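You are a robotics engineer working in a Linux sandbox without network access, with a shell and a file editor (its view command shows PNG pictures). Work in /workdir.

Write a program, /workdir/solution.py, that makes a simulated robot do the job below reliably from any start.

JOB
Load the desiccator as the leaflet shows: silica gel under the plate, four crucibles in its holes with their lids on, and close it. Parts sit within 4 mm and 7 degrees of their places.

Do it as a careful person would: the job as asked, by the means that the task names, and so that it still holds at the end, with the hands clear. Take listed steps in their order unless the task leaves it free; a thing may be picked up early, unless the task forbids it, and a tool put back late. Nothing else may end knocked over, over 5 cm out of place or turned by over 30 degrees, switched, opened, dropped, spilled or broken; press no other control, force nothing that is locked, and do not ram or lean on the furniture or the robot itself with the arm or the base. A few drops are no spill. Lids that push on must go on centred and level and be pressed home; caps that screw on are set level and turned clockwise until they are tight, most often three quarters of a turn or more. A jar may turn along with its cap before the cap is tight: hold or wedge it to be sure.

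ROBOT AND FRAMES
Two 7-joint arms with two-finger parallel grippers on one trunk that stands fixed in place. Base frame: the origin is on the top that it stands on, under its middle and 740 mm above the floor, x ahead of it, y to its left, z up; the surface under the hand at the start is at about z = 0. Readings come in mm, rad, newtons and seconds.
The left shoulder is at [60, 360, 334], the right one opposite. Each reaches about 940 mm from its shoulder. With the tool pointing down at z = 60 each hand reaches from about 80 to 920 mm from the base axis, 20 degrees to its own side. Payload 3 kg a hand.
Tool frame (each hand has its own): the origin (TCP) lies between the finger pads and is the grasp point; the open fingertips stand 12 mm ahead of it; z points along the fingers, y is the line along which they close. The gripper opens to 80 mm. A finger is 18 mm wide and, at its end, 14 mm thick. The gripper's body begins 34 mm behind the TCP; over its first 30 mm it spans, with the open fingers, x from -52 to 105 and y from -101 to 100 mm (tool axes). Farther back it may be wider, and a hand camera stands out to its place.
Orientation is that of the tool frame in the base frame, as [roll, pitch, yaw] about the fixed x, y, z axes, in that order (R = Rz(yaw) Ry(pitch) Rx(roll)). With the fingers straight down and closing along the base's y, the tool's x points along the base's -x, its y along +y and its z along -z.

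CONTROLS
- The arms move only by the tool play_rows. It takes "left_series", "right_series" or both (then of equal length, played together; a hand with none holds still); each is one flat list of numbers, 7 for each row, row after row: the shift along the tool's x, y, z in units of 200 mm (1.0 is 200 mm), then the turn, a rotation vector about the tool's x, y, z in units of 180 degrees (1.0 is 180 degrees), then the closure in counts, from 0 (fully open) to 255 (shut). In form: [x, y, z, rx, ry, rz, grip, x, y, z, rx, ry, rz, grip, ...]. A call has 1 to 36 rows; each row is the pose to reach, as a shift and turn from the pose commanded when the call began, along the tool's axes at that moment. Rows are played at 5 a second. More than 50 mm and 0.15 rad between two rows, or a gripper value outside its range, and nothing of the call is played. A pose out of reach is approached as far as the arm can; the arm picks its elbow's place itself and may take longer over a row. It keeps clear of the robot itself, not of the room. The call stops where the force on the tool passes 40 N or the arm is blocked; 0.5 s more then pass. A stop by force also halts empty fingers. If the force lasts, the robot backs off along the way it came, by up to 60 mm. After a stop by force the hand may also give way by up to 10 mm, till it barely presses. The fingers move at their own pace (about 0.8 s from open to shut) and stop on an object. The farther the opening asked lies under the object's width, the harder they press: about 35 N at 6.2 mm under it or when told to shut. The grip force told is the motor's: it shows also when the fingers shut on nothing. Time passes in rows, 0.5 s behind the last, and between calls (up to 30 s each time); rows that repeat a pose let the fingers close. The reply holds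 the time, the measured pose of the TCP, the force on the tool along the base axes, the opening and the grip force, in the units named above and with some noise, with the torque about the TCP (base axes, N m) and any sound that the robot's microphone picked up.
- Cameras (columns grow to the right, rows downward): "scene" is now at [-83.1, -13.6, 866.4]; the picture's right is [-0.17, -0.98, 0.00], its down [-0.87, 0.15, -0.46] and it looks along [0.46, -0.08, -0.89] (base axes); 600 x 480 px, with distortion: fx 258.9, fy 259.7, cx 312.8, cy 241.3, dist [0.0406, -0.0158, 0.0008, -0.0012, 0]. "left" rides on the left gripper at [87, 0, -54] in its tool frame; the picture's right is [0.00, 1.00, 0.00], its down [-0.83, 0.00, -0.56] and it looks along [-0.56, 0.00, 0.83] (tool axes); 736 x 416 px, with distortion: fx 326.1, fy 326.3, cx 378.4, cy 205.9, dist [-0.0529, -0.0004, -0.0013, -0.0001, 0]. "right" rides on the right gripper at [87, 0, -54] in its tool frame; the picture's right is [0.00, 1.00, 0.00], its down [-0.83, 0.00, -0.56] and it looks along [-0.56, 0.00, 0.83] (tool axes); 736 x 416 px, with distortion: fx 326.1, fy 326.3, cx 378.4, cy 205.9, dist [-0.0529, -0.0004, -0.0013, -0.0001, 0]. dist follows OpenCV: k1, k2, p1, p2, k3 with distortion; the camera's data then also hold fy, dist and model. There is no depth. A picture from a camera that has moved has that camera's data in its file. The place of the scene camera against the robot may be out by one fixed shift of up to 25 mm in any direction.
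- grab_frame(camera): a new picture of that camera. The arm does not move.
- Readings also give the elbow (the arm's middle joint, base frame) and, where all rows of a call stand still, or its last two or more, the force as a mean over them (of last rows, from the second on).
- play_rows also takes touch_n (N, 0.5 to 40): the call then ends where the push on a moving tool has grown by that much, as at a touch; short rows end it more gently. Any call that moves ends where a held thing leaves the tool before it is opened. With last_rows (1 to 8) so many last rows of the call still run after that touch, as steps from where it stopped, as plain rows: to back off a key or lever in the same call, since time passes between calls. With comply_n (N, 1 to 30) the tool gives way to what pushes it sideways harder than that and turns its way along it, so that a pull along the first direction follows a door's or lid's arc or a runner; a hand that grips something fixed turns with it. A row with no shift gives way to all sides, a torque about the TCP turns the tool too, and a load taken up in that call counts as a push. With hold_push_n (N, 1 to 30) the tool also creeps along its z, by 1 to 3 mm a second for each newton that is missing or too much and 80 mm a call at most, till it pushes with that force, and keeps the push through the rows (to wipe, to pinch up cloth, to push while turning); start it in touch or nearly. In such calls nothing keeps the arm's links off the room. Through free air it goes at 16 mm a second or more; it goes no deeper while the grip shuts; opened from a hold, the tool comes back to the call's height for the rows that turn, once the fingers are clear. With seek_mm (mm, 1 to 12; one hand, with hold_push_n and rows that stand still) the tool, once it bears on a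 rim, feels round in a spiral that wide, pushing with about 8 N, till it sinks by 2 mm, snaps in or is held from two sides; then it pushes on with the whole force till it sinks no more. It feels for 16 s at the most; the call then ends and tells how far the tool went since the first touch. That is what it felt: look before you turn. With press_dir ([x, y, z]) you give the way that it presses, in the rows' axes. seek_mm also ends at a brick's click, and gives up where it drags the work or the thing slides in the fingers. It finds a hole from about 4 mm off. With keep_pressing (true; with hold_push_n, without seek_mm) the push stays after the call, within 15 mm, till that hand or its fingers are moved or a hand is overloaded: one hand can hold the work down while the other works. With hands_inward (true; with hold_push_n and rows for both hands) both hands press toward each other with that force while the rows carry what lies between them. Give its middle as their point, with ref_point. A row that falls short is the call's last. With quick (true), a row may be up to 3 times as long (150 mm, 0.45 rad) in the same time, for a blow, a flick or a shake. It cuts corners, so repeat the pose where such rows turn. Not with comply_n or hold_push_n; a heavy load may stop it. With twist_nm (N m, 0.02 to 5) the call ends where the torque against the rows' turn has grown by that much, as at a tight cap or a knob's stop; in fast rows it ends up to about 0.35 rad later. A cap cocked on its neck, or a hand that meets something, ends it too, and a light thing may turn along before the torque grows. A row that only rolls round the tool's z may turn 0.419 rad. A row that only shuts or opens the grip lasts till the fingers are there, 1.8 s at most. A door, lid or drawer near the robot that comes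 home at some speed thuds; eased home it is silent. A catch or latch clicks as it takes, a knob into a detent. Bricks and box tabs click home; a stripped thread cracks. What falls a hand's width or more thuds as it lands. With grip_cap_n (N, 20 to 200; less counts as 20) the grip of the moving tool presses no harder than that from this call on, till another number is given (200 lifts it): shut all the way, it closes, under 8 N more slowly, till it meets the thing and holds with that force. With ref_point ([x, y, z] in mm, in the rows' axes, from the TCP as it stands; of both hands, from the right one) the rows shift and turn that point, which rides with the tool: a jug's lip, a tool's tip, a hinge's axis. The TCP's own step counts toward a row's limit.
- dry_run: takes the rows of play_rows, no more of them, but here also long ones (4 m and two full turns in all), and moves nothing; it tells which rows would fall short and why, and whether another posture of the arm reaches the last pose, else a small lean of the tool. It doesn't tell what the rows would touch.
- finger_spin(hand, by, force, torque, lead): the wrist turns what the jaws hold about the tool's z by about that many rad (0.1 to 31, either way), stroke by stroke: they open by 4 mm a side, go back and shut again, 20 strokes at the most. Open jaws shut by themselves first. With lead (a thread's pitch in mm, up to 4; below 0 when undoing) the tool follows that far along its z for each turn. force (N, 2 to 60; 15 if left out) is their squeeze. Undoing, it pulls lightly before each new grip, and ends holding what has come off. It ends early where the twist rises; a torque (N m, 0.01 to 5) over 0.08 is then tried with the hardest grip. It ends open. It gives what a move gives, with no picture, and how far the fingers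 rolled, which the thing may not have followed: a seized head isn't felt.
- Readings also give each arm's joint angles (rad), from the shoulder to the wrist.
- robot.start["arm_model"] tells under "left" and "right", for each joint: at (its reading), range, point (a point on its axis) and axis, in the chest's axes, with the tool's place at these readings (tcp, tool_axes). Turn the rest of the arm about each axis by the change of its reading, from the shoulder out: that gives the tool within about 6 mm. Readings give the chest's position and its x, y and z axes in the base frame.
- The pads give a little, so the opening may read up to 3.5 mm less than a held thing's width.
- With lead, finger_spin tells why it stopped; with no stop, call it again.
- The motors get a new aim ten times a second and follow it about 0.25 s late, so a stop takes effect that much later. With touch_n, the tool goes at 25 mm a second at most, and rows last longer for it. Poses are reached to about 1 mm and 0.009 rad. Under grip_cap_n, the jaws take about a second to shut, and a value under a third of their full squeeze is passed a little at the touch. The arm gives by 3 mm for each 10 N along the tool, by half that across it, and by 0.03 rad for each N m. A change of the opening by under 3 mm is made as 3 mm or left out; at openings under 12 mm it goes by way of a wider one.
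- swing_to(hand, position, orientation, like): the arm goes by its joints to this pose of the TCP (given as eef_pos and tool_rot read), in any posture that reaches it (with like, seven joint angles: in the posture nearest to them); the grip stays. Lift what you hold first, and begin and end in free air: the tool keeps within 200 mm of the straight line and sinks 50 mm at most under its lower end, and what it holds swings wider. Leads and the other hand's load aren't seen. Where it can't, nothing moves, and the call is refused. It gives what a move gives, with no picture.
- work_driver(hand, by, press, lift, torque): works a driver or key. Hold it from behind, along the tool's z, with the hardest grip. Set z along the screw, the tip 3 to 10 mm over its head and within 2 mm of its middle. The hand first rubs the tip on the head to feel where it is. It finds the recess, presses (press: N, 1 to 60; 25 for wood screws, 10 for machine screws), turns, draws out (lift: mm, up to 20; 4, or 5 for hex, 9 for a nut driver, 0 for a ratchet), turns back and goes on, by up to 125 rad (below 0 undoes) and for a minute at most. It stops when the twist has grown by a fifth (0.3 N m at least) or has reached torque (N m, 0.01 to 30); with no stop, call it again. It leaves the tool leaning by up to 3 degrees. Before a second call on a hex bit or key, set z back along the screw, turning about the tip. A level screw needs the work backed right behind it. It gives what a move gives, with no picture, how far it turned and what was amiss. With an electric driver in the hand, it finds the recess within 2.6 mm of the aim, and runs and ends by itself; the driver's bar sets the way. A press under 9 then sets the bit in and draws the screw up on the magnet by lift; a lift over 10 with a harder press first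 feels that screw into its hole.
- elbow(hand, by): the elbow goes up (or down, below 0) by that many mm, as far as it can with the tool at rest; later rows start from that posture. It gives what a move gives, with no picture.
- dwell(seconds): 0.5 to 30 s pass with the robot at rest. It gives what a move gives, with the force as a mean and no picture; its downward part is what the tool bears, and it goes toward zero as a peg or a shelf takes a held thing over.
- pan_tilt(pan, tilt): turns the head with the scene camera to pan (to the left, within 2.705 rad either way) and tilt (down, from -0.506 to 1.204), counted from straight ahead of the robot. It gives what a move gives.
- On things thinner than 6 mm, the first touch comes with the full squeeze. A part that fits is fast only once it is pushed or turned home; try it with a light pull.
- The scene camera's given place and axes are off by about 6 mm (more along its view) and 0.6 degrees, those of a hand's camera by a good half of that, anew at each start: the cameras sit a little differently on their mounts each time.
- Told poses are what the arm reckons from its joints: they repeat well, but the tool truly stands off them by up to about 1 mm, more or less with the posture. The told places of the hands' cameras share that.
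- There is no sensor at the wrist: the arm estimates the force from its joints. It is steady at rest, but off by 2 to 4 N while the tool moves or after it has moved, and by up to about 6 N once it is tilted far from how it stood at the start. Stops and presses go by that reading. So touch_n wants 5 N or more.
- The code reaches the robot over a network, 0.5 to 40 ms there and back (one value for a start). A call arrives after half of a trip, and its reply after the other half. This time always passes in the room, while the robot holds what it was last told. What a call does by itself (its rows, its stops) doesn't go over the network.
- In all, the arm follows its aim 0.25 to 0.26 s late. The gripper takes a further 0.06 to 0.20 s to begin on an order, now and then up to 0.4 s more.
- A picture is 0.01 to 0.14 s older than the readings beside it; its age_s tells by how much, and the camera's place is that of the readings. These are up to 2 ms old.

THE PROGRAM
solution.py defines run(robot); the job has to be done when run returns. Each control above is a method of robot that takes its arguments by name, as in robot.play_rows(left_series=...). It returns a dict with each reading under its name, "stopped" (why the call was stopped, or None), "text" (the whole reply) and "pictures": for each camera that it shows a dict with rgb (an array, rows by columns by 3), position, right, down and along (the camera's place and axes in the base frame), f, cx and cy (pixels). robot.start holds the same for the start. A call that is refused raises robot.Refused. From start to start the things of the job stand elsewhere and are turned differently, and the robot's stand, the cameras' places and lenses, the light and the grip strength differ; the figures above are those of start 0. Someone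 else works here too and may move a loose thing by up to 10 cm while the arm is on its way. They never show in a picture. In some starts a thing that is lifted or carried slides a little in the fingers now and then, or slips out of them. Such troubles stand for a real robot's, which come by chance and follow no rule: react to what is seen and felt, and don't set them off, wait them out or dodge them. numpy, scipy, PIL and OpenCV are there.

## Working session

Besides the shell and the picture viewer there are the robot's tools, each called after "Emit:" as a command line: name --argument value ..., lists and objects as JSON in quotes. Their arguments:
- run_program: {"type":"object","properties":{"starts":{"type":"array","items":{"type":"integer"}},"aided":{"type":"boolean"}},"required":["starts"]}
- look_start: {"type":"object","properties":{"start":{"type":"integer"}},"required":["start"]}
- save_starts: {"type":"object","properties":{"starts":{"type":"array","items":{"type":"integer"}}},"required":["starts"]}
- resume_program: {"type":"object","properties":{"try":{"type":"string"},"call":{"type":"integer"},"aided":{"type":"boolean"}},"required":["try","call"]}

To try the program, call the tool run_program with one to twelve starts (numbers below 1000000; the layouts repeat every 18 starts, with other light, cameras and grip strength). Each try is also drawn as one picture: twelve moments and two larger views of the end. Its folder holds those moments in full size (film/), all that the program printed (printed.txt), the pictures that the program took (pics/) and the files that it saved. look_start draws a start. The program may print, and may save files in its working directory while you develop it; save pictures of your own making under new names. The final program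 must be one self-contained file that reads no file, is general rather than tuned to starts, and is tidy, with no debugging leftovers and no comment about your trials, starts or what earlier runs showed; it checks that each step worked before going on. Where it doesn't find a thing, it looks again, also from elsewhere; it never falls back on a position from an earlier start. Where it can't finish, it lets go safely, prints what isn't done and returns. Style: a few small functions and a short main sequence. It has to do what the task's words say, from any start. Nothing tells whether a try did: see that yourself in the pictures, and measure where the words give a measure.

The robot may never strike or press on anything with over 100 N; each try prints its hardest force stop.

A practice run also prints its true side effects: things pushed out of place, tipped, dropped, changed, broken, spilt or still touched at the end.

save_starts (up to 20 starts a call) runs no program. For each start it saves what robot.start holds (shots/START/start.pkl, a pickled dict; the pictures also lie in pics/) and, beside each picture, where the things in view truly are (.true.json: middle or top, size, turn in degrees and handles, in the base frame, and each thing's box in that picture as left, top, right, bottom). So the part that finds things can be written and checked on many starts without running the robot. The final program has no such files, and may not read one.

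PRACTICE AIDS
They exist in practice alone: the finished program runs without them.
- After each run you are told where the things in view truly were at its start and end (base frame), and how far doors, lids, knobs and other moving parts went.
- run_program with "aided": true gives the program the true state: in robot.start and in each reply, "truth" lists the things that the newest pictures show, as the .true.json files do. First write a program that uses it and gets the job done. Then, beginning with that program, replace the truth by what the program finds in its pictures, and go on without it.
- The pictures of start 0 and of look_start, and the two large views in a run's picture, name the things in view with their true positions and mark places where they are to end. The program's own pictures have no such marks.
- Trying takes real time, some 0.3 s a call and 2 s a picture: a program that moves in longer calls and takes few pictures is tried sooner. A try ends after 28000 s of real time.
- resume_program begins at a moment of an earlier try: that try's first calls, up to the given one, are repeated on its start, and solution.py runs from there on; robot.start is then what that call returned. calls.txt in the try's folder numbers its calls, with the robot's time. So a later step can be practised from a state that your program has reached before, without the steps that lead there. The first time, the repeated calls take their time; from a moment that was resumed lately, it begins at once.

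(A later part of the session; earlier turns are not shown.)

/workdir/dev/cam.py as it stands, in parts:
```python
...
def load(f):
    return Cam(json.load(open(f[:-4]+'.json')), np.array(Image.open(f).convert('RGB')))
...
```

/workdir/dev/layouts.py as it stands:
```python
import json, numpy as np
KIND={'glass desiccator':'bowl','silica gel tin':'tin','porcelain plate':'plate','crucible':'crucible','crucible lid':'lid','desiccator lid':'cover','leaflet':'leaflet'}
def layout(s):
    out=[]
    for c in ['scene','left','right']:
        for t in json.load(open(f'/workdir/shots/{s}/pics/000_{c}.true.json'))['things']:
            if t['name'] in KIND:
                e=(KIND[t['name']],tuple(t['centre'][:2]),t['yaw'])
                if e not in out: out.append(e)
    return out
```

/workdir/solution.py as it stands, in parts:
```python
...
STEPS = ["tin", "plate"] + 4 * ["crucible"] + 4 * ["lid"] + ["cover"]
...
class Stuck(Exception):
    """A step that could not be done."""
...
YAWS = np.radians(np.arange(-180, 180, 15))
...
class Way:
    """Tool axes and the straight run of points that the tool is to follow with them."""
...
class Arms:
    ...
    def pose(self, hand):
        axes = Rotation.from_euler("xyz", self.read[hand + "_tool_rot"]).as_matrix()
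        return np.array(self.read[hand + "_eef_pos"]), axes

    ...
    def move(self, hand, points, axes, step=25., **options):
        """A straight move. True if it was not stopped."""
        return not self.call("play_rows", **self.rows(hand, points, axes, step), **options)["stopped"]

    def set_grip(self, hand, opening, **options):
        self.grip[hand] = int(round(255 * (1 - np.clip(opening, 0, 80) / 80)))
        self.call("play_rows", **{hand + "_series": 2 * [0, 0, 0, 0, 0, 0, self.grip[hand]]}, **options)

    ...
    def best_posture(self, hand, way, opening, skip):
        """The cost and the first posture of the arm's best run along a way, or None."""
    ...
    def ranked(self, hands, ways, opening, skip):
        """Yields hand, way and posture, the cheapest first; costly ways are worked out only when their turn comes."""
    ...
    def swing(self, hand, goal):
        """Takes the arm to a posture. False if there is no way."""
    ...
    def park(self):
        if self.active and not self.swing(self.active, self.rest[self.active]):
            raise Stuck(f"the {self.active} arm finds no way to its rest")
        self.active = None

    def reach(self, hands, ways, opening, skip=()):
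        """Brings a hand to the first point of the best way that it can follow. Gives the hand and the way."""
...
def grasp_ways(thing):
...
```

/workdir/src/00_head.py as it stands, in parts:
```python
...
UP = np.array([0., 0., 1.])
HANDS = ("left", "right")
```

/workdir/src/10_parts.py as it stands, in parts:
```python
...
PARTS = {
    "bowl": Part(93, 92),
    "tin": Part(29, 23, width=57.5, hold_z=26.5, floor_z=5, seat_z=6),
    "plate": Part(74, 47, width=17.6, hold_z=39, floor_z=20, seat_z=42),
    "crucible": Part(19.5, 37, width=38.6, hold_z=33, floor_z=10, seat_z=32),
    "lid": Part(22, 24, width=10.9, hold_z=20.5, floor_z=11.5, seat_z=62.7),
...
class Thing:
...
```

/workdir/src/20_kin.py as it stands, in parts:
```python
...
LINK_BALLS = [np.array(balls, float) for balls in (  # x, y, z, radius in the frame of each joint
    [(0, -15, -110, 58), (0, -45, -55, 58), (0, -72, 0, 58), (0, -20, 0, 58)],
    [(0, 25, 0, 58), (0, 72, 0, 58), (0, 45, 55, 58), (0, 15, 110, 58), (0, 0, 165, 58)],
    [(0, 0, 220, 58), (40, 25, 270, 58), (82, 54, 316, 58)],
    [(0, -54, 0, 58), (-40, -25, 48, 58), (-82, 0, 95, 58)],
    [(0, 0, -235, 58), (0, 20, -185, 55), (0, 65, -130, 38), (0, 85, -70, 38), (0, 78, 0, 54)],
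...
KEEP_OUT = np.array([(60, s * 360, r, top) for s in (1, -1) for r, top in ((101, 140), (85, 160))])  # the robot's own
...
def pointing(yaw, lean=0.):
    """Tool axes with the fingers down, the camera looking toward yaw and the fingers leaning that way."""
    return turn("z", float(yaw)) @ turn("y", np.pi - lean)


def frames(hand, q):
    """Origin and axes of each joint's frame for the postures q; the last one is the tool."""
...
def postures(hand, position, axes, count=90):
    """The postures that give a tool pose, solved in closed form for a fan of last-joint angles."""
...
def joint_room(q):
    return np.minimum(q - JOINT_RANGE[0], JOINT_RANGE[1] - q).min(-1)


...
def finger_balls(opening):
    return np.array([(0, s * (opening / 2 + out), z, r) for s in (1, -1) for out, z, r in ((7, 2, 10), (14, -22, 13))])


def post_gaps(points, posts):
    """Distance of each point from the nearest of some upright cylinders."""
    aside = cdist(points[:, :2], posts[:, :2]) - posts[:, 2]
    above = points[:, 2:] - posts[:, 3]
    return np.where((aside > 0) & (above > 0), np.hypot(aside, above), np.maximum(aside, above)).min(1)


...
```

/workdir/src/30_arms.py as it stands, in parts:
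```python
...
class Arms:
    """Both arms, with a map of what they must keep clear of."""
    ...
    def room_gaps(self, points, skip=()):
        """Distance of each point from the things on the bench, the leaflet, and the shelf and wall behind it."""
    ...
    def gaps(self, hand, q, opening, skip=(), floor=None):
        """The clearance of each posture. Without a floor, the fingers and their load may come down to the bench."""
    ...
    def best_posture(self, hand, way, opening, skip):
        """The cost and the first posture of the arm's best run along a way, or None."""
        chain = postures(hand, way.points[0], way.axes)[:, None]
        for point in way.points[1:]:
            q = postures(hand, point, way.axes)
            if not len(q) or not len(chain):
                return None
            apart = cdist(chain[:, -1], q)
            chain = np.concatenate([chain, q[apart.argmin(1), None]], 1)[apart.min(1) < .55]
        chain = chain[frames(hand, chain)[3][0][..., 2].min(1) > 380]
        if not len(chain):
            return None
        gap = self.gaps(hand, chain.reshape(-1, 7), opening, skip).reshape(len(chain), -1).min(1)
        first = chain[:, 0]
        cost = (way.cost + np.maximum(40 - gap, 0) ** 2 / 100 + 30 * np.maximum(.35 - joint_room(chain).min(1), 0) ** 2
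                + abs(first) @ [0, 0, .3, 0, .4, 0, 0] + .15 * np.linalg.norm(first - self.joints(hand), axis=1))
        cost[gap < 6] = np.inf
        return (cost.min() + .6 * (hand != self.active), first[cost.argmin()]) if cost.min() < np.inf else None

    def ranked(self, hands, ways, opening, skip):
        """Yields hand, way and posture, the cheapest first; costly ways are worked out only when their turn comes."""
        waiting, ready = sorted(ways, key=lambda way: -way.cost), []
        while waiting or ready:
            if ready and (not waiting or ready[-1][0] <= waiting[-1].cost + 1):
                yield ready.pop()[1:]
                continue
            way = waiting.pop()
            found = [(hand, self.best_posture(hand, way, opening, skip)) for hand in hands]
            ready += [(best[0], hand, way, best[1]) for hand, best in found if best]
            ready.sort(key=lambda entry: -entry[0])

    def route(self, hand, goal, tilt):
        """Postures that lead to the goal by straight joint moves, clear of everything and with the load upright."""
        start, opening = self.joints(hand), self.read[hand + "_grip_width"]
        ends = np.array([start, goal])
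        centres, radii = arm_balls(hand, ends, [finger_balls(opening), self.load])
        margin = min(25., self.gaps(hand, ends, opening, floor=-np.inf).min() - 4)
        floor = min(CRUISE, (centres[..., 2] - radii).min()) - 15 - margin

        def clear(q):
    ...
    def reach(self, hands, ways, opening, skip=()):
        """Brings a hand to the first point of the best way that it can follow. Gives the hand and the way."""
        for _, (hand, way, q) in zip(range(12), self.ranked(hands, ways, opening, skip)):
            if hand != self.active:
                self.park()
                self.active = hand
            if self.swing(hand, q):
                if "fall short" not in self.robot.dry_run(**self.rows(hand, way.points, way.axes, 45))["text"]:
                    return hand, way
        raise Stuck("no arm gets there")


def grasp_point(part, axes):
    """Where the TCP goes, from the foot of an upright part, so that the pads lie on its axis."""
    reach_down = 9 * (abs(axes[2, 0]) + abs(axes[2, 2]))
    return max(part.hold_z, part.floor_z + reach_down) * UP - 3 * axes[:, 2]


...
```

```bash
cd /workdir; cat > dev/test_plan2.py <<'EOF'
import sys,pickle,time,types; sys.path[:0]=['/workdir','/workdir/dev']
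import glob
src=''.join(open(f).read() for f in sorted(glob.glob('/workdir/src/[0-3]*.py')))
exec(src)
from layouts import layout
np.set_printoptions(precision=2,suppress=True,linewidth=170)
rest=np.array([.8,0,-.85,1.62,0,1.3,0])
for s,pt in [(8,(175,-294)),(10,(204,-301)),(15,(216,-335)),(0,(98,-243))]:
    st=pickle.load(open(f'/workdir/shots/{s}/start.pkl','rb'))
    A=Arms(types.SimpleNamespace(start=st))
    for k,p,y in layout(s):
        if k=='leaflet':
            a=np.radians(y+90); A.leaflet=np.r_[np.array(p)-96.5*np.array([np.cos(a),np.sin(a)]),a]
        elif k in('bowl','cover'): A.things.append(Thing(k,np.array([*p,0.])))
    A.rest=dict.fromkeys(HANDS,rest)
    for h in HANDS: A.read[h+'_joint angles']=rest
    foot=np.array([*pt,0.]); res=[]
    balls=np.vstack([LINK_BALLS[-1],LINK_BALLS[-1]*[1,-1,1,1],finger_balls(28)])
    for roll in (0,-15,15):
      for lean in (0,10,20,30,-15,-30,-45,-56):
        for yaw in np.arange(-180,180,7.5):
            axes=pointing(np.radians(yaw),np.radians(lean))@Rotation.from_euler('x',roll,degrees=True).as_matrix()
            P=foot+grasp_point(PARTS['lid'],axes)
            c=P+balls[:,:3]@axes.T
            room=(A.room_gaps(c)-balls[:,3]).min(); ko=(post_gaps(c,KEEP_OUT)-balls[:,3]).min()
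            if room<0 or ko<-3: continue
            for h in HANDS:
                q=postures(h,P,axes)
                if len(q):
                    g=A.gaps(h,q,28); i=g.argmax()
                    res.append((g[i],h,roll,lean,yaw,room,ko,joint_room(q[i]),frames(h,q[i])[3][0][2]))
    print(s,pt)
    for roll0 in (True,False):
        for r in sorted([r for r in res if (r[2]==0)==roll0],reverse=True)[:7]: print('   gap %.0f %s roll %d lean %d yaw %.0f room %.0f ko %.0f jr %.2f elbow %.0f'%r)
EOF
time python3 dev/test_plan2.py
```

```text
8 (175, -294)
   gap 2 left roll 15 lean 20 yaw -150 room 2 ko -1 jr 0.81 elbow 464
   gap 2 right roll 15 lean 20 yaw -150 room 2 ko -1 jr 0.11 elbow 563
10 (204, -301)
   gap 20 right roll 0 lean 10 yaw -158 room 20 ko 10 jr 0.14 elbow 604
   gap 20 left roll 0 lean 10 yaw -158 room 20 ko 10 jr 0.36 elbow 364
   gap 15 right roll 0 lean -45 yaw 82 room 15 ko 7 jr 0.04 elbow 618
   gap 15 left roll 0 lean -45 yaw 82 room 15 ko 7 jr 0.10 elbow 402
   gap 14 left roll 0 lean 10 yaw -150 room 14 ko 9 jr 0.27 elbow 466
   gap 14 right roll 0 lean 10 yaw -150 room 14 ko 9 jr 0.21 elbow 601
   gap 10 left roll 0 lean 20 yaw -158 room 10 ko 23 jr 0.88 elbow 483
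   gap 32 left roll -15 lean 10 yaw -158 room 32 ko 10 jr 0.13 elbow 483
   gap 32 right roll -15 lean 10 yaw -158 room 32 ko 10 jr 0.13 elbow 589
   gap 26 left roll -15 lean 10 yaw -150 room 26 ko 8 jr 0.12 elbow 483
   gap 26 right roll -15 lean 10 yaw -150 room 26 ko 8 jr 0.18 elbow 583
   gap 23 left roll -15 lean 10 yaw -165 room 23 ko 11 jr 0.38 elbow 453
   gap 23 right roll -15 lean 10 yaw -165 room 23 ko 11 jr 0.16 elbow 586
   gap 21 left roll 15 lean -15 yaw -22 room 21 ko 12 jr 0.39 elbow 444
15 (216, -335)
   gap 13 left roll 0 lean 10 yaw -150 room 13 ko 10 jr 0.57 elbow 409
   gap 13 right roll 0 lean 10 yaw -150 room 13 ko 10 jr 0.14 elbow 604
   gap 9 right roll 0 lean 0 yaw -142 room 13 ko 1 jr 0.04 elbow 619
   gap 9 left roll 0 lean 0 yaw -142 room 13 ko 1 jr 0.25 elbow 435
   gap 7 right roll 0 lean -15 yaw -38 room 18 ko 0 jr 0.24 elbow 590
   gap 7 left roll 0 lean -15 yaw -38 room 18 ko 0 jr 0.37 elbow 356
   gap 5 left roll 0 lean 0 yaw -150 room 19 ko -0 jr 0.14 elbow 443
   gap 17 left roll -15 lean 10 yaw -150 room 17 ko 5 jr 0.84 elbow 478
   gap 17 right roll -15 lean 10 yaw -150 room 17 ko 5 jr 0.21 elbow 586
   gap 17 left roll -15 lean 10 yaw -158 room 17 ko 7 jr 0.87 elbow 478
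   gap 17 right roll -15 lean 10 yaw -158 room 17 ko 7 jr 0.22 elbow 585
   gap 12 left roll -15 lean 20 yaw -150 room 12 ko 16 jr 0.23 elbow 454
   gap 12 right roll -15 lean 20 yaw -150 room 12 ko 16 jr 0.18 elbow 542
   gap 11 left roll 15 lean -15 yaw -45 room 11 ko 6 jr 0.41 elbow 384
0 (98, -243)
   gap 19 left roll 0 lean -56 yaw 82 room 59 ko 5 jr 0.05 elbow 537
   gap 19 left roll 0 lean -56 yaw 60 room 38 ko 5 jr 0.67 elbow 532
   gap 19 left roll 0 lean -56 yaw 75 room 50 ko 5 jr 0.26 elbow 535
   gap 19 left roll 0 lean -56 yaw 68 room 42 ko 5 jr 0.35 elbow 480
   gap 19 right roll 0 lean -56 yaw 82 room 59 ko 5 jr 0.19 elbow 601
   gap 19 left roll 0 lean -56 yaw 52 room 37 ko 5 jr 0.13 elbow 403
   gap 19 right roll 0 lean -56 yaw 52 room 37 ko 5 jr 0.21 elbow 588
   gap 23 left roll -15 lean 30 yaw -135 room 79 ko 6 jr 0.15 elbow 503
   gap 22 left roll 15 lean 30 yaw -82 room 59 ko 5 jr 0.46 elbow 500
   gap 22 right roll 15 lean 30 yaw -82 room 59 ko 5 jr 0.04 elbow 468
   gap 22 left roll 15 lean 30 yaw -75 room 61 ko 5 jr 0.45 elbow 512
   gap 21 right roll 15 lean 30 yaw -75 room 61 ko 5 jr 0.04 elbow 449
   gap 20 right roll -15 lean 30 yaw -142 room 69 ko 5 jr 0.04 elbow 535
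   gap 20 left roll -15 lean 30 yaw -142 room 69 ko 5 jr 0.30 elbow 499
real	0m1.821s
user	0m1.913s
sys	0m0.064s
```

```bash
cd /workdir; cat > dev/test_plan3.py <<'EOF'
import sys,pickle,time,types,itertools; sys.path[:0]=['/workdir','/workdir/dev']
import glob
src=''.join(open(f).read() for f in sorted(glob.glob('/workdir/src/[0-3]*.py')))
exec(src)
from layouts import layout
np.set_printoptions(precision=2,suppress=True,linewidth=170)
rest=np.array([.8,0,-.85,1.62,0,1.3,0])
for s,pt in [(8,(175,-294))]:
    st=pickle.load(open(f'/workdir/shots/{s}/start.pkl','rb'))
    A=Arms(types.SimpleNamespace(start=st))
    for k,p,y in layout(s):
        if k=='leaflet':
            a=np.radians(y+90); A.leaflet=np.r_[np.array(p)-96.5*np.array([np.cos(a),np.sin(a)]),a]
        elif k in('bowl','cover'): A.things.append(Thing(k,np.array([*p,0.])))
    A.rest=dict.fromkeys(HANDS,rest)
    for h in HANDS: A.read[h+'_joint angles']=rest
    foot=np.array([*pt,0.]); res=[]
    balls=np.vstack([LINK_BALLS[-1]*[1,-1,1,1],finger_balls(28)])
    for roll,lean,dx,dz in itertools.product((0,-12,12,-24,24),range(-60,36,5),(-4,0,4),(3,7)):
        for yaw in np.arange(-180,180,5):
            axes=pointing(np.radians(yaw),np.radians(lean))@Rotation.from_euler('x',roll,degrees=True).as_matrix()
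            P=foot+21*UP+axes@[dx,0,-dz]
            c=P+balls[:,:3]@axes.T
            room=(A.room_gaps(c)-balls[:,3]).min(); ko=(post_gaps(c,KEEP_OUT)-balls[:,3]).min(); low=(c[:-4,2]-balls[:-4,3]).min()
            if room<2 or ko<0 or low<0: continue
            for h in HANDS[:1]:
                q=postures(h,P,axes)
                if len(q):
                    g=A.gaps(h,q,28); i=g.argmax()
                    res.append((g[i],h,roll,lean,yaw,dx,dz,room,ko,low,joint_room(q[i]),frames(h,q[i])[3][0][2]))
    print(s,pt)
    for roll0 in (0,12,24):
        for r in sorted([r for r in res if abs(r[2])==roll0],reverse=True)[:7]: print('   gap %.0f %s roll %d lean %d yaw %.0f dx %d dz %d room %.0f ko %.0f low %.0f jr %.2f elbow %.0f'%r)
EOF
time python3 dev/test_plan3.py
```

```text
8 (175, -294)
   gap 8 left roll 24 lean 20 yaw -150 dx 0 dz 7 room 8 ko 1 low 21 jr 0.16 elbow 312
   gap 6 left roll 24 lean 25 yaw -145 dx -4 dz 7 room 6 ko 6 low 22 jr 0.76 elbow 445
   gap 6 left roll 24 lean 20 yaw -145 dx 0 dz 7 room 6 ko 3 low 21 jr 0.75 elbow 444
   gap 5 left roll 24 lean 25 yaw -145 dx -4 dz 3 room 5 ko 4 low 19 jr 0.06 elbow 438
   gap 5 left roll 24 lean 15 yaw -145 dx 4 dz 7 room 5 ko 0 low 21 jr 0.75 elbow 443
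   gap 5 left roll 24 lean 20 yaw -145 dx 0 dz 3 room 5 ko 1 low 18 jr 0.28 elbow 349
   gap 4 left roll 24 lean 25 yaw -150 dx -4 dz 7 room 4 ko 4 low 22 jr 0.33 elbow 362
real	0m4.289s
user	0m4.458s
sys	0m0.028s
```

Emit:
look_start --start 8

```text
clock: 0.0
left_eef_pos: [605.3, 156.6, 378.7]
left_tool_rot: [-3.141, 0.002, -3.138]
left_force: [0.0, 0.0, 0.0]
left_wrist_torque: [0.0, 0.0, 0.0]
left_grip_width: 80.0
left_grip_force: 0.1
left_joint angles: [0.276, 0.073, 0.084, 1.857, -0.007, 1.211, 0.365]
left_elbow: [159.0, 325.0, 643.0]
right_eef_pos: [458.4, -288.0, 373.7]
right_tool_rot: [-3.14, 0.0, -3.14]
right_force: [0.0, 0.0, 0.0]
right_wrist_torque: [0.0, 0.0, 0.0]
right_grip_width: 80.0
right_grip_force: 0.0
right_joint angles: [0.082, -0.471, 0.086, 2.436, 0.042, 1.175, 0.141]
right_elbow: [-10.2, -359.0, 653.1]
chest position: [-0.2, 0.0, 334.1]
chest axes: [[1.0, 0.0, 0.0], [0.0, 1.0, 0.0], [0.0, 0.0, 1.0]]
head pan, tilt: [-0.126, 1.096]
pictures: runs/010_start8/pics/000_scene.png, runs/010_start8/pics/000_right.png, runs/010_start8/pics/000_left.png
```

View /workdir/runs/010_start8/pics/000_scene.png

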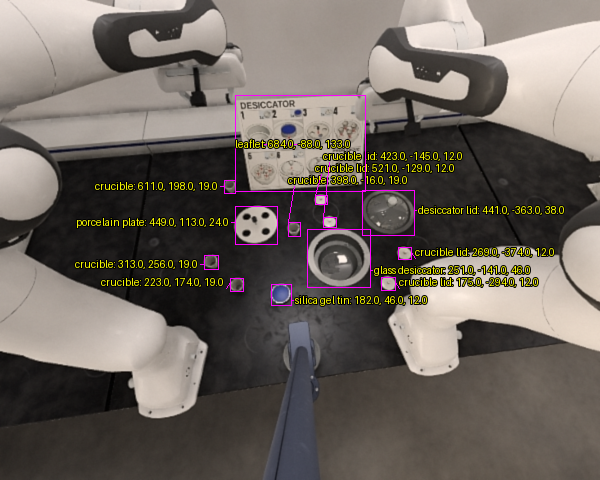

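```bash
cd /workdir; cat > dev/aided1.py <<'EOF'


import time, pickle
KIND={'glass desiccator':'bowl','silica gel tin':'tin','porcelain plate':'plate','crucible':'crucible','crucible lid':'lid','desiccator lid':'cover'}
REST = np.array([.8, 0, -.85, 1.62, 0, 1.3, 0])
LOG = []
def P(*a): print(*a, flush=True)

def look(A, hand, tag):
    r = A.robot.grab_frame(camera=hand)
    pic = r['pictures'][hand]
    keep = {k: v for k, v in A.read.items() if k not in ('pictures', 'truth', 'arm_model')}
    LOG.append(dict(tag=tag, hand=hand, png=cv2.imencode('.png', pic['rgb'])[1], pic={k: v for k, v in pic.items() if k != 'rgb'}, truth=r['truth'], read=keep))
    out = []
    for t in r['truth']:
        if t['name'] in KIND:
            k = KIND[t['name']]; th = Thing(k, np.array(t['centre'], float) - PARTS[k].height / 2 * UP); th.t = t
            out.append(th)
        if t['name'] == 'leaflet':
            a = np.radians(t['yaw'] + 90); A.leaflet = np.r_[np.array(t['centre'][:2]) - 96.5 * np.array([np.cos(a), np.sin(a)]), a]
    return out

def nearest(seen, kind, foot, within):
    c = [t for t in seen if t.kind == kind and np.linalg.norm(t.foot - foot) < within]
    return min(c, key=lambda t: np.linalg.norm(t.foot - foot)) if c else None

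def survey(A, placed):
    things = []
    for hand, s in zip(HANDS, (1, -1)):
        for point, yaw in (((470, 300, 400), 0), ((420, 400, 400), -90), ((470, 300, 400), 180)):
            ways = [Way(pointing(np.radians(s * yaw + d)), np.array([point]) * [1., s, 1], abs(d) / 5) for d in (0, 15, -15, 30, -30)]
            A.reach([hand], ways, 30)
            for t in look(A, hand, 'survey'):
                if not nearest(things + placed, t.kind, t.foot, 15): things.append(t)
    for t in things:
        if t.t['tilt'] > 10: P('   TIPPED', t.t)
        elif t.foot[2] < 2: t.foot[2] = 0
    A.things = things
    P('survey', ' '.join('%s(%d,%d)' % (t.kind[:2], *t.foot[:2]) for t in things))

def calibrate(A, bowl):
    for hand in HANDS[::-1]:
        for yaw in (180, 60, -60) if hand == 'left' else (180, -60, 60):
            A.reach([hand], [Way(pointing(np.radians(yaw + d)), bowl.foot[None] + 215 * UP, abs(d) / 5) for d in (0, 15, -15, 30, -30)], 30)
            b = nearest(look(A, hand, 'calib'), 'bowl', bowl.foot, 150)
            if np.linalg.norm(b.foot - bowl.foot) > 2: P('   BOWL MOVED', bowl.foot, b.foot)
            bowl.foot = b.foot

def holding(A, hand, part):
    return abs(A.read[hand + '_grip_width'] - part.width) < 5

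def pick(A, kind):
    part = PARTS[kind]; opening = min(80, part.width + 22)
    for _ in range(4):
        options = []
        for t in A.things:
            if t.kind == kind:
                g = next(A.ranked(HANDS, grasp_ways(t), opening, [t]), None)
                if g: options.append((A.best_posture(g[0], g[1], opening, [t])[0], t))
                if g and options[-1][0] < 4: break
        if not options: raise Stuck('no way to a ' + kind)
        thing = min(options, key=lambda o: o[0])[1]
        hand, way = A.reach(HANDS, grasp_ways(thing), opening, [thing])
        A.set_grip(hand, opening)
        point = way.points[-1].copy(); moved = False
        for tag, back in (('high', None), ('low', part.height - part.hold_z + 26)):
            if back: A.move(hand, point - back * way.axes[:, 2], way.axes)
            seen = look(A, hand, tag + ' ' + kind)
            now = nearest([s for s in seen if s.foot[2] < 3 and not nearest([t for t in A.things if t is not thing], s.kind, s.foot, 5)], kind, thing.foot, 130)
            if not now: P('   GONE', kind, tag); return None
            shift = now.foot - thing.foot; shift[2] = 0; thing.foot = thing.foot + shift; point += shift
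            if np.linalg.norm(shift) > 8:
                P('   MOVED', kind, tag, shift, A.read['clock']); moved = True
                if back: A.move(hand, way.points[0], way.axes)
                break
        if moved: continue
        ok = A.move(hand, point, way.axes, step=5, touch_n=8)
        look(A, hand, 'open ' + kind)
        if not ok: P('   touch on the way down', A.read['stopped'], A.pose(hand)[0] - point)
        A.set_grip(hand, 0, grip_cap_n=30)
        w0 = A.read[hand + '_grip_width']
        look(A, hand, 'shut ' + kind)
        A.things.remove(thing); A.level = way.axes.T @ UP
        foot = way.axes.T @ (thing.foot - A.pose(hand)[0])
        A.load = np.array([[*(foot + A.level * 10 + way.axes.T @ [np.cos(a), np.sin(a), 0] * max(0, part.radius - 22)), 22] for a in np.arange(8) * np.pi / 4])
        ok = A.move(hand, [point + 15 * UP, way.points[0]], way.axes)
        P('  picked %s at %s by %s lean %d width %.1f -> %.1f' % (kind, thing.foot[:2], hand, way.note, w0, A.read[hand + '_grip_width']), A.read['stopped'] or '', 't=%.0f' % A.read['clock'])
        return hand, foot, way.note

def let_go(A):
    A.load, A.level = A.load[:0], None

def in_hand(A, hand, kind, foot, tag):
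    seen = look(A, hand, tag + ' ' + kind)
    p, axes = A.pose(hand); t = nearest(seen, kind, p + axes @ foot, 40)
    if not t or not holding(A, hand, PARTS[kind]):
        P('   LOST', kind, tag, A.read[hand + '_grip_width'], p, [(s.foot, s.t['tilt']) for s in seen if s.kind == kind]); return seen, None
    f = axes.T @ (t.foot - p)
    if np.linalg.norm(f - foot) > 1.8 or t.t['tilt'] > 2: P('   SLID', kind, tag, f - foot, 'tilt', t.t['tilt'], 'w', A.read[hand + '_grip_width'])
    return seen, f

def put(A, hand, kind, foot, lean, seat, yaws, bowl, target=None):
    part = PARTS[kind]; ways = []
    over = bowl.foot if bowl else seat * [1, 1, 0]
    for yaw, cost in yaws:
        axes = pointing(yaw, np.radians(lean)); end = seat - axes @ foot
        if kind == 'tin' and bowl: end[2] = 61
        top = over + (135 if bowl else 100) * UP - axes @ foot
        ways.append(Way(axes, np.array([top, [*end[:2], top[2] - 25], end]), cost))
    try: hand, way = A.reach([hand], ways, part.width + 10, [bowl])
    except Stuck:
        if holding(A, hand, part): raise
        P('   LOST in swing', A.read['stopped'], A.pose(hand)[0]); look(A, hand, 'lost ' + kind); return False
    seen, foot = in_hand(A, hand, kind, foot, 'inspect' if bowl else 'over')
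    if foot is None: return False
    if bowl:
        b = nearest(seen, 'bowl', bowl.foot, 150)
        if b and np.linalg.norm(b.foot - bowl.foot) > 2: P('   BOWL MOVED', bowl.foot, b.foot); seat = seat + b.foot - bowl.foot; bowl.foot = b.foot
    end = seat - way.axes @ foot
    if kind == 'tin' and bowl: end[2] = 61
    A.move(hand, [[*end[:2], way.points[1, 2]], end + 14 * UP], way.axes)
    seen, foot = in_hand(A, hand, kind, foot, 'near' if bowl else 'nearbench')
    if foot is None: A.move(hand, way.points[1], way.axes); return False
    end = seat - way.axes @ foot
    if kind == 'tin' and bowl: end[2] = 61 + 4
    A.move(hand, [end + 10 * UP, end - 4 * UP], way.axes, step=3, touch_n=6)
    P('  put %s dz %.1f' % (kind, A.pose(hand)[0][2] - end[2]), 'touch' if A.read['stopped'] else '')
    look(A, hand, 'down ' + kind)
    A.set_grip(hand, part.width + {'crucible': 8, 'tin': 12}.get(kind, 15)); let_go(A)
    A.move(hand, [A.pose(hand)[0] + 30 * UP, way.points[1], way.points[0] + 20 * UP], way.axes)
    seen = look(A, hand, ('check ' if bowl else 'checkbench ') + kind)
    t = nearest(seen, kind, seat, 25)
    P('  ->', kind, t and (t.foot - seat, t.t['tilt']), 't=%.0f' % A.read['clock'])
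    return t

def free_spot(A, near):
    g = np.array([(x, y, 20.) for x in range(250, 620, 20) for y in range(-440, 441, 20)])
    room = np.minimum(A.room_gaps(g), post_gaps(g, KEEP_OUT) - 40)
    return g[np.argmax(np.minimum(room, 130) - .05 * np.linalg.norm(g - near, axis=1))] * [1, 1, 0]

def job(robot):
    A = Arms(robot); placed = []
    for h in HANDS:
        A.grip[h] = 160
        p, axes = A.pose(h); A.move(h, [p[0], p[1], 450], axes, step=40)
    for h in HANDS: A.swing(h, REST)
    A.rest = dict.fromkeys(HANDS, REST)
    look(A, 'scene', 'scene'); A.leaflet = None
    survey(A, placed)
    bowl = next(t for t in A.things if t.kind == 'bowl')
    calibrate(A, bowl)
    for n, kind in enumerate(STEPS):
        for attempt in range(5):
            got = pick(A, kind)
            if got:
                hand, foot, lean = got
                anyyaw = [(y, 0) for y in YAWS]
                if lean:
                    t = put(A, hand, kind, foot, lean, free_spot(A, A.pose(hand)[0]), anyyaw, None)
                    if t: t.foot[2] = 0; A.things.append(t); continue
                else:
                    seat, yaws = bowl.foot * [1, 1, 0] + PARTS[kind].seat_z * UP, anyyaw
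                    if kind in ('crucible', 'lid'):
                        a = np.radians(placed[1].t['yaw'] + 45 + 90 * ((n - 2) % 4))
                        seat[:2] = placed[1].foot[:2] + 47 * np.array([np.cos(a), np.sin(a)])
                        yaws = [(a + f + d, abs(d) * 20) for f in (0, np.pi) for d in (0, .12, -.12)]
                    t = put(A, hand, kind, foot, 0, seat, yaws, bowl)
                    if t: placed.append(t); break
            let_go(A); time.sleep(0)
            survey(A, placed); bowl = next(t for t in A.things if t.kind == 'bowl')
            if any(t.t['tilt'] > 10 or t.foot[2] > 3 for t in A.things): raise Stuck('tipped')
        else: raise Stuck(kind)
    A.park(); look(A, 'scene', 'scene')

def run(robot):
    np.set_printoptions(precision=1, suppress=True, linewidth=170)
    t0 = time.time()
    try: job(robot)
    except Stuck as e: P('STUCK', e)
    finally: pickle.dump(LOG, open('log.pkl', 'wb')); P('real %.0f' % (time.time() - t0))
EOF
cat src/00*.py src/10*.py src/20*.py src/30*.py dev/aided1.py > solution.py
```

```text
(no output)
```

Emit:
run_program --starts '[1,3]' --aided true

```text
start 1: the program ran to its end; ended at 353 s after 330 calls; force stops 0; side effects: dry cover3 is still touched; picture: runs/011_start1/film.png
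truly, at the start (base frame, mm): glass desiccator middle [367.0, -38.0, 46.0], turned 97.0 degrees; silica gel tin middle [150.0, 70.0, 12.0], turned 70.0 degrees; porcelain plate middle [463.0, 192.0, 24.0], turned 123.0 degrees; crucible middle [188.0, 157.0, 19.0], turned 2.0 degrees; crucible lid middle [178.0, -99.0, 12.0], turned -138.0 degrees; crucible middle [272.0, 312.0, 19.0], turned -144.0 degrees; crucible lid middle [304.0, -482.0, 12.0], turned -14.0 degrees; crucible middle [481.0, 349.0, 19.0], turned 78.0 degrees; crucible lid middle [198.0, -270.0, 12.0], turned 66.0 degrees; crucible middle [459.0, 417.0, 19.0], turned -11.0 degrees; crucible lid middle [322.0, -263.0, 12.0], turned -85.0 degrees; desiccator lid middle [455.0, -265.0, 38.0], turned 90.0 degrees; leaflet middle [695.0, -118.0, 133.0], turned -86.0 degrees; bottle cap middle [925.0, -492.0, 197.0], turned -102.0 degrees; reagent bottle middle [925.0, -492.0, 139.0], turned -102.0 degrees
truly, at the end (base frame, mm): glass desiccator middle [367.0, -38.0, 46.0], turned 97.0 degrees; crucible lid middle [293.0, -263.0, 63.0], turned -84.0 degrees; desiccator lid middle [455.0, -265.0, 38.0], turned 90.0 degrees; leaflet middle [695.0, -118.0, 133.0], turned -86.0 degrees; bottle cap middle [925.0, -492.0, 197.0], turned -102.0 degrees
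survey bo(367,-38) ti(150,70) pl(463,192) cr(188,157) li(178,-99) cr(272,312) li(304,-482) cr(481,349) li(198,-270) cr(459,417) li(322,-263) co(455,-265)
  picked tin at [150.  70.] by right lean 0 width 56.4 -> 56.4  t=84
  put tin dz -4.0 
  -> tin (array([1. , 1. , 0.5]), 0) t=95
  picked plate at [463. 192.] by right lean 0 width 17.4 -> 17.4  t=109
  put plate dz 0.1 touch
  -> plate (array([0. , 0. , 0.5]), 0) t=117
  picked crucible at [188. 157.] by right lean 0 width 38.6 -> 38.6  t=128
  put crucible dz 0.5 touch
  -> crucible (array([-0. ,  0.2,  0.5]), 0) t=139
  picked crucible at [272. 312.] by right lean 0 width 38.4 -> 38.4  t=153
  put crucible dz 0.3 touch
  -> crucible (array([-0.2, -0. ,  0.5]), 1) t=163
  picked crucible at [481. 349.] by left lean 0 width 38.5 -> 38.5  t=176
  put crucible dz 0.7 touch
  -> crucible (array([ 0. , -0.2,  0.5]), 0) t=187
  picked crucible at [459. 417.] by left lean 0 width 37.8 -> 37.8  t=204
  put crucible dz 0.2 touch
  -> crucible (array([-0.8,  0. ,  0.5]), 0) t=216
  picked lid at [178. -99.] by left lean 0 width 10.8 -> 10.8  t=228
  put lid dz 0.0 touch
  -> lid (array([-0. ,  0.2,  0.3]), 0) t=239
  picked lid at [ 198. -270.] by left lean -30 width 10.6 -> 10.6  t=254
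  put lid dz -0.4 touch
  -> lid (array([ 0., -1.,  0.]), 0) t=265
   MOVED lid low [ 49. -19.   0.] 275.9
  picked lid at [299. 140.] by right lean 0 width 10.6 -> 10.6  t=293
  put lid dz -0.8 touch
  -> lid (array([-0.2,  1. , -0.7]), 0) t=304
  picked lid at [ 304. -482.] by right lean 0 width 10.8 -> 10.8  t=320
  put lid dz 0.3 touch
  -> lid (array([ 0. , -0.2,  0.3]), 0) t=335
  picked lid at [ 322. -263.] by left lean -30 width 10.6 -> 10.6  t=353
STUCK no arm gets there
real 319

start 3: the program ran to its end; ended at 133 s after 126 calls; force stops 0; side effects: dry crucible0 is still touched; picture: runs/011_start3/film.png
truly, at the start (base frame, mm): glass desiccator middle [309.0, -156.0, 46.0], turned 91.0 degrees; silica gel tin middle [219.0, 127.0, 12.0], turned -174.0 degrees; porcelain plate middle [355.0, 56.0, 24.0], turned -167.0 degrees; crucible middle [296.0, 198.0, 19.0], turned -84.0 degrees; crucible lid middle [340.0, -557.0, 12.0], turned 119.0 degrees; crucible middle [465.0, 272.0, 19.0], turned -160.0 degrees; crucible lid middle [216.0, -335.0, 12.0], turned 54.0 degrees; crucible middle [336.0, 281.0, 19.0], turned -144.0 degrees; crucible lid middle [88.0, -196.0, 12.0], turned -59.0 degrees; crucible middle [78.0, 60.0, 19.0], turned 132.0 degrees; desiccator lid middle [405.0, -365.0, 38.0], turned 90.0 degrees; leaflet middle [628.0, -182.0, 133.0], turned -93.0 degrees; bottle cap middle [875.0, -592.0, 197.0], turned -102.0 degrees; reagent bottle middle [875.0, -592.0, 139.0], turned -102.0 degrees
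truly, at the end (base frame, mm): glass desiccator middle [309.0, -156.0, 46.0], turned 91.0 degrees; silica gel tin middle [310.0, -158.0, 18.0], turned 132.0 degrees; porcelain plate middle [309.0, -156.0, 66.0], turned 118.0 degrees; crucible middle [295.0, 197.0, 139.0], turned -84.0 degrees; crucible lid middle [340.0, -557.0, 12.0], turned 119.0 degrees; crucible middle [465.0, 272.0, 19.0], turned -160.0 degrees; crucible lid middle [216.0, -335.0, 12.0], turned 54.0 degrees; crucible middle [336.0, 281.0, 19.0], turned -144.0 degrees; crucible lid middle [88.0, -196.0, 12.0], turned -59.0 degrees; crucible middle [78.0, 60.0, 19.0], turned 132.0 degrees; crucible lid middle [176.0, -444.0, 12.0], turned 47.0 degrees; desiccator lid middle [405.0, -365.0, 38.0], turned 90.0 degrees
survey bo(309,-156) ti(219,127) pl(355,56) cr(296,198) li(340,-557) cr(465,272) li(216,-335) cr(336,281) li(88,-196) cr(78,60) li(176,-444) co(405,-365)
   MOVED tin low [-19.  56.   0.] 75.2
   MOVED tin high [-11.  35.   0.] 83.5
  picked tin at [189. 218.] by right lean 0 width 56.4 -> 56.3  t=92
  put tin dz -4.1 
  -> tin (array([ 1. , -2. ,  0.5]), 0) t=100
  picked plate at [355.  56.] by right lean 0 width 17.6 -> 17.6  t=111
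  put plate dz -0.1 touch
  -> plate (array([0. , 0. , 0.5]), 0) t=120
  picked crucible at [296. 198.] by right lean 0 width 38.2 -> 38.2  t=133
STUCK no arm gets there
real 99
```

```bash
cd /workdir; tail -12 runs/011_start3/calls.txt | cut -c1-260; tail -8 runs/011_start1/calls.txt | cut -c1-260; ls -la runs/011_start1 | head; du -sh runs/011_start1; df -h /workdir | tail -1
```

```text
115 122.5 s swing_to
116 124.5 s swing_to
117 124.5 s dry_run
118 125.8 s play_rows
119 125.8 s grab_frame
120 127.2 s play_rows
121 127.2 s grab_frame
122 129.2 s play_rows
123 129.2 s grab_frame
124 130.9 s play_rows
125 130.9 s grab_frame
126 132.7 s play_rows
312 348.1 s grab_frame
313 349.1 s play_rows
314 349.1 s grab_frame
315 350.9 s play_rows
316 350.9 s grab_frame
317 352.2 s play_rows
318 352.3 s grab_frame
319 353.4 s play_rows
total 34408
drwxr-xr-x  4 agent agent     4096 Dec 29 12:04 .
drwxr-xr-x 13 agent agent     4096 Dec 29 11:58 ..
-rw-r--r--  1 agent agent     6763 Jan  1  1970 calls.txt
drwxr-xr-x  2 agent agent     4096 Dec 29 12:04 film
-rw-r--r--  1 agent agent  1173290 Jan  1  1970 film.png
-rw-r--r--  1 agent agent 33990259 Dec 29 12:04 log.pkl
drwxr-xr-x  2 agent agent    12288 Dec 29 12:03 pics
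-rw-r--r--  1 agent agent     1745 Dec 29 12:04 printed.txt
-rw-r--r--  1 agent agent    27837 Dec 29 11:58 solution.py
71M	runs/011_start1
/dev/vda        252G  1.7G   80G   3% /
```

```bash
cd /workdir; cat > /tmp/dbg.py <<'EOF'
import sys,pickle,types; sys.path[:0]=['/workdir','/workdir/dev']
from solution import *
from layouts import layout
np.set_printoptions(precision=2,suppress=True,linewidth=170)
L=pickle.load(open('runs/011_start3/log.pkl','rb'))
A=Arms(types.SimpleNamespace(start=L[-1]['read'])); hand='right'; A.active=hand; A.rest=dict.fromkeys(HANDS,REST)
for k,p,y in layout(3):
    if k=='leaflet':
        a=np.radians(y+90); A.leaflet=np.r_[np.array(p)-96.5*np.array([np.cos(a),np.sin(a)]),a]
    elif k not in('tin','plate') and p[0]!=296: A.things.append(Thing(k,np.array([*p,0.])))
bowl=A.things[0]; foot=np.array([0,0,36.]); A.level=np.array([0,0,-1.])
A.load=np.array([[0,0,26,22.]])
a=np.radians(118+45); seat=bowl.foot+[47*np.cos(a),47*np.sin(a),32]
for yaw in (a,a+np.pi):
    axes=pointing(yaw); end=seat-axes@foot; top=bowl.foot+135*UP-axes@foot
    way=Way(axes,np.array([top,[*end[:2],top[2]-25],end]))
    print(A.best_posture(hand,way,48,[bowl]))
    for p in way.points:
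        q=postures(hand,p,axes); print(len(q), len(q) and (A.gaps(hand,q,48,[bowl]).max(), frames(hand,q)[3][0][:,2].max()))
        if len(q): print(q[::max(1,len(q)//5)])
EOF
python3 /tmp/dbg.py
```

```text
None
46 (np.float64(117.6039149781252), np.float64(657.9225808248191))
[[ 2.61  1.5  -1.74  2.83  1.39  1.55 -3.07]
 [-1.75  0.52  2.29  2.92 -0.64  0.68 -1.72]
 [-0.46 -1.18  1.35  2.84  1.25  1.26 -3.  ]
 [ 0.24 -0.43  0.54  2.95  0.39  0.6  -2.43]
 [ 1.2  -0.45 -0.63  2.94 -0.45  0.62 -1.85]
 [ 1.88 -1.38 -1.39  2.83 -1.34  1.44 -1.27]]
22 (np.float64(65.35693821721614), np.float64(634.0842234578629))
[[ 2.81  1.65 -1.63  2.91  1.53  1.66 -2.94]
 [-1.39  0.72  1.93  2.96 -1.04  0.8  -1.33]
 [-0.33 -1.65  1.51  2.91  1.53  1.66 -2.94]
 [-0.07 -0.66  1.16  2.97  0.98  0.75 -2.68]
 [ 1.61 -0.56 -1.03  2.98 -0.85  0.66 -1.46]
 [ 1.88 -1.03 -1.38  2.93 -1.26  1.08 -1.2 ]]
84 (np.float64(104.7708438110579), np.float64(646.2715052192373))
[[ 2.8   1.55 -1.34  2.89  1.79  1.49 -2.94]
 [ 0.55  0.33  0.36  2.49  2.81 -0.36  1.5 ]
 [ 2.17  0.1  -1.15  2.98  0.67  0.15 -2.49]
 [-1.52 -0.47  2.13  2.6  -2.15 -0.48  0.02]
 [-2.78 -0.36 -2.54  2.52  2.58 -0.38  1.75]
 [ 2.38 -0.27 -1.87  2.92 -1.09  0.29 -1.27]]
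None
46 (np.float64(117.44282917662198), np.float64(657.9309303872392))
[[ 2.62  1.44 -1.74  2.83  1.37  1.5   0.08]
 [-1.74  0.52  2.27  2.92 -0.65  0.68  1.43]
 [-0.46 -1.15  1.35  2.85  1.23  1.23  0.15]
 [ 0.26 -0.42  0.52  2.95  0.37  0.6   0.73]
 [ 1.22 -0.45 -0.64  2.94 -0.47  0.62  1.3 ]
 [ 1.89 -1.43 -1.4   2.83 -1.36  1.49  1.88]]
21 (np.float64(64.96559385668053), np.float64(632.8126913614503))
[[-1.6   0.52  2.2   2.99 -0.77  0.61  1.63]
 [-1.31  0.87  1.83  2.94 -1.16  0.94  1.88]
 [-0.26 -1.09  1.39  2.92  1.29  1.14  0.28]
 [ 0.01 -0.58  1.05  2.98  0.87  0.67  0.53]
 [ 1.69 -0.64 -1.14  2.97 -0.96  0.73  1.75]
 [ 1.95 -1.43 -1.47  2.91 -1.44  1.45  2.01]]
85 (np.float64(111.00000000000017), np.float64(646.1513678841702))
[[ 1.68  0.51 -1.08  2.62 -2.07 -0.52 -3.2 ]
 [ 0.37  0.36  0.59  2.52  2.59 -0.38 -1.4 ]
 [ 2.21  0.12 -1.17  2.97  0.75  0.17  0.6 ]
 [-1.71 -0.39  2.35  2.55 -2.39 -0.41 -2.88]
 [-0.68 -0.37  1.83  2.91  1.22  0.38  0.28]]
```

```bash
cd /workdir; python3 - <<'EOF'
p='src/30_arms.py'; s=open(p).read()
old=s[s.index("    def ranked("):s.index("    def route(")]
new='''    def ranked(self, hands, ways, opening, skip):
        """Yields cost, hand, way and posture, the cheapest first. hands maps each hand to a cost of using it."""
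        waiting = sorted(((way.cost + extra, hand, way) for way in ways for hand, extra in hands.items()),
                         key=lambda entry: -entry[0])
        ready = []
        while waiting or ready:
            if ready and (not waiting or ready[-1][0] <= waiting[-1][0] + 1.5):
                yield ready.pop()
                continue
            cost, hand, way = waiting.pop()
            best = self.best_posture(hand, way, opening, skip)
            if best:
                ready = sorted(ready + [(cost + best[0], hand, way, best[1])], key=lambda entry: -entry[0])

    def cost(self, hands, ways, opening, skip):
        return next(self.ranked(hands, ways, opening, skip), [np.inf])[0]

'''
s=s.replace(old,new)
s=s.replace("cost = (way.cost + np.maximum(40 - gap, 0) ** 2 / 100 + 30 * np.maximum(.35 - joint_room(chain).min(1), 0) ** 2","cost = (np.maximum(35 - gap, 0) ** 2 / 100 + 50 * np.maximum(.35 - joint_room(chain).min(1), 0) ** 2")
s=s.replace("for _, (hand, way, q) in zip(range(12), self.ranked(hands, ways, opening, skip)):","for _, (_, hand, way, q) in zip(range(12), self.ranked(hands, ways, opening, skip)):")
open(p,'w').write(s)

p='dev/aided1.py'; s=open(p).read()
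s=s.replace("A.reach([hand], ","A.reach({hand: 0}, ")
s=s.replace("def pick(A, kind):","def pick(A, kind, hands):")
s=s.replace("""                g = next(A.ranked(HANDS, grasp_ways(t), opening, [t]), None)
                if g: options.append((A.best_posture(g[0], g[1], opening, [t])[0], t))
                if g and options[-1][0] < 4: break
""","""                c = A.cost(hands, grasp_ways(t), opening, [t])
                if c < np.inf: options.append((c, t))
                if c < 4: break
""")
s=s.replace("A.reach(HANDS, grasp_ways(thing), opening, [thing])","A.reach(hands, grasp_ways(thing), opening, [thing])")
old=s[s.index("def put("):s.index("    try: hand, way = A.reach")]
s=s.replace(old,'''def put_ways(kind, foot, lean, seats, bowl):
    ways = []
    for seat, yaw, cost in seats:
        over = bowl.foot if bowl else seat * [1, 1, 0]
        axes = pointing(yaw, np.radians(lean)); end = seat - axes @ foot
        if kind == 'tin' and bowl: end[2] = 61
        top = over + (135 if bowl else 100) * UP - axes @ foot
        mid = np.array([*end[:2], top[2] - 25])
        ways.append(Way(axes, np.array([top, mid, (mid + end) / 2, end]), cost, seat))
    return ways

def put(A, hand, kind, foot, lean, seats, bowl):
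    part = PARTS[kind]; ways = put_ways(kind, foot, lean, seats, bowl)
''')
s=s.replace("    seen, foot = in_hand(A, hand, kind, foot, 'inspect' if bowl else 'over')","    seat = way.note\n    seen, foot = in_hand(A, hand, kind, foot, 'inspect' if bowl else 'over')")
old=s[s.index("def free_spot("):s.index("def job(")]
s=s.replace(old,'''def free_spots(A):
    g = np.array([(x, y, 20.) for x in range(200, 640, 40) for y in range(-400, 401, 40)])
    room = np.minimum(A.room_gaps(g), post_gaps(g, KEEP_OUT) - 40)
    cost = np.maximum(130 - room, 0) / 10 + np.linalg.norm(g[:, :2] - [400, 50], axis=1) / 100
    return [(g[i] * [1, 1, 0], y, cost[i]) for i in np.argsort(cost)[:5] for y in YAWS[::2]]

''')
old=s[s.index("            got = pick(A, kind)"):s.index("            let_go(A); time.sleep(0)")]
s=s.replace(old,'''            seat, yaws = bowl.foot * [1, 1, 0] + PARTS[kind].seat_z * UP, [(y, 0) for y in YAWS]
            if kind in ('crucible', 'lid'):
                a = np.radians(placed[1].t['yaw'] + 45 + 90 * ((n - 2) % 4))
                seat[:2] = placed[1].foot[:2] + 47 * np.array([np.cos(a), np.sin(a)])
                yaws = [(a + f + d, abs(d) * 20) for f in (0, np.pi) for d in (0, .12, -.12)]
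            seats = [(seat, y, c) for y, c in yaws]
            pc = {h: A.cost({h: 0}, put_ways(kind, (PARTS[kind].hold_z + 3) * UP, 0, seats, bowl), 50, [bowl]) for h in HANDS}
            hands = {h: min(pc[h] - min(pc.values()), 8) for h in HANDS}
            got = pick(A, kind, hands)
            if got:
                hand, foot, lean = got
                if lean or hands[hand] >= 8:
                    t = put(A, hand, kind, foot, lean, free_spots(A), None)
                    if t: t.foot[2] = 0; A.things.append(t); continue
                else:
                    t = put(A, hand, kind, foot, 0, seats, bowl)
                    if t: placed.append(t); break
''')
s=s.replace("png=cv2.imencode('.png', pic['rgb'])[1], ","")
s=s.replace("    P('  put %s dz %.1f' % (kind, A.pose(hand)[0][2] - end[2]), 'touch' if A.read['stopped'] else '')\n","    dz = A.pose(hand)[0][2] - end[2]\n")
s=s.replace("P('  ->', kind, t and (t.foot - seat, t.t['tilt']), 't=%.0f' % A.read['clock'])","P('     -> dz %.1f' % dz, t and (t.foot - seat).round(1).tolist(), t and t.t['tilt'])")
s=s.replace("P('  picked %s at %s by %s lean %d width %.1f -> %.1f' % (kind, thing.foot[:2], hand, way.note, w0, A.read[hand + '_grip_width']), A.read['stopped'] or '', 't=%.0f' % A.read['clock'])","P(' %s %s %s l%d w%.1f>%.1f' % (kind, thing.foot[:2], hand[0], way.note, w0, A.read[hand + '_grip_width']), A.read['stopped'] or '', 't%.0f' % A.read['clock'])")
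s=s.replace("def P(*a): print(*a, flush=True)","OUT = open('out.txt', 'w')\ndef P(*a): print(*a, file=OUT, flush=True)")
open(p,'w').write(s)
EOF
cat src/00*.py src/10*.py src/20*.py src/30*.py dev/aided1.py > solution.py; python3 -c "import ast;ast.parse(open('solution.py').read())"; ls runs/011_start1/pics | head -8;  ls runs/011_start1/pics | wc -l
```

```text
000_left.json
000_left.png
000_right.json
000_right.png
000_scene.json
000_scene.png
006_scene.json
006_scene.png
204
```

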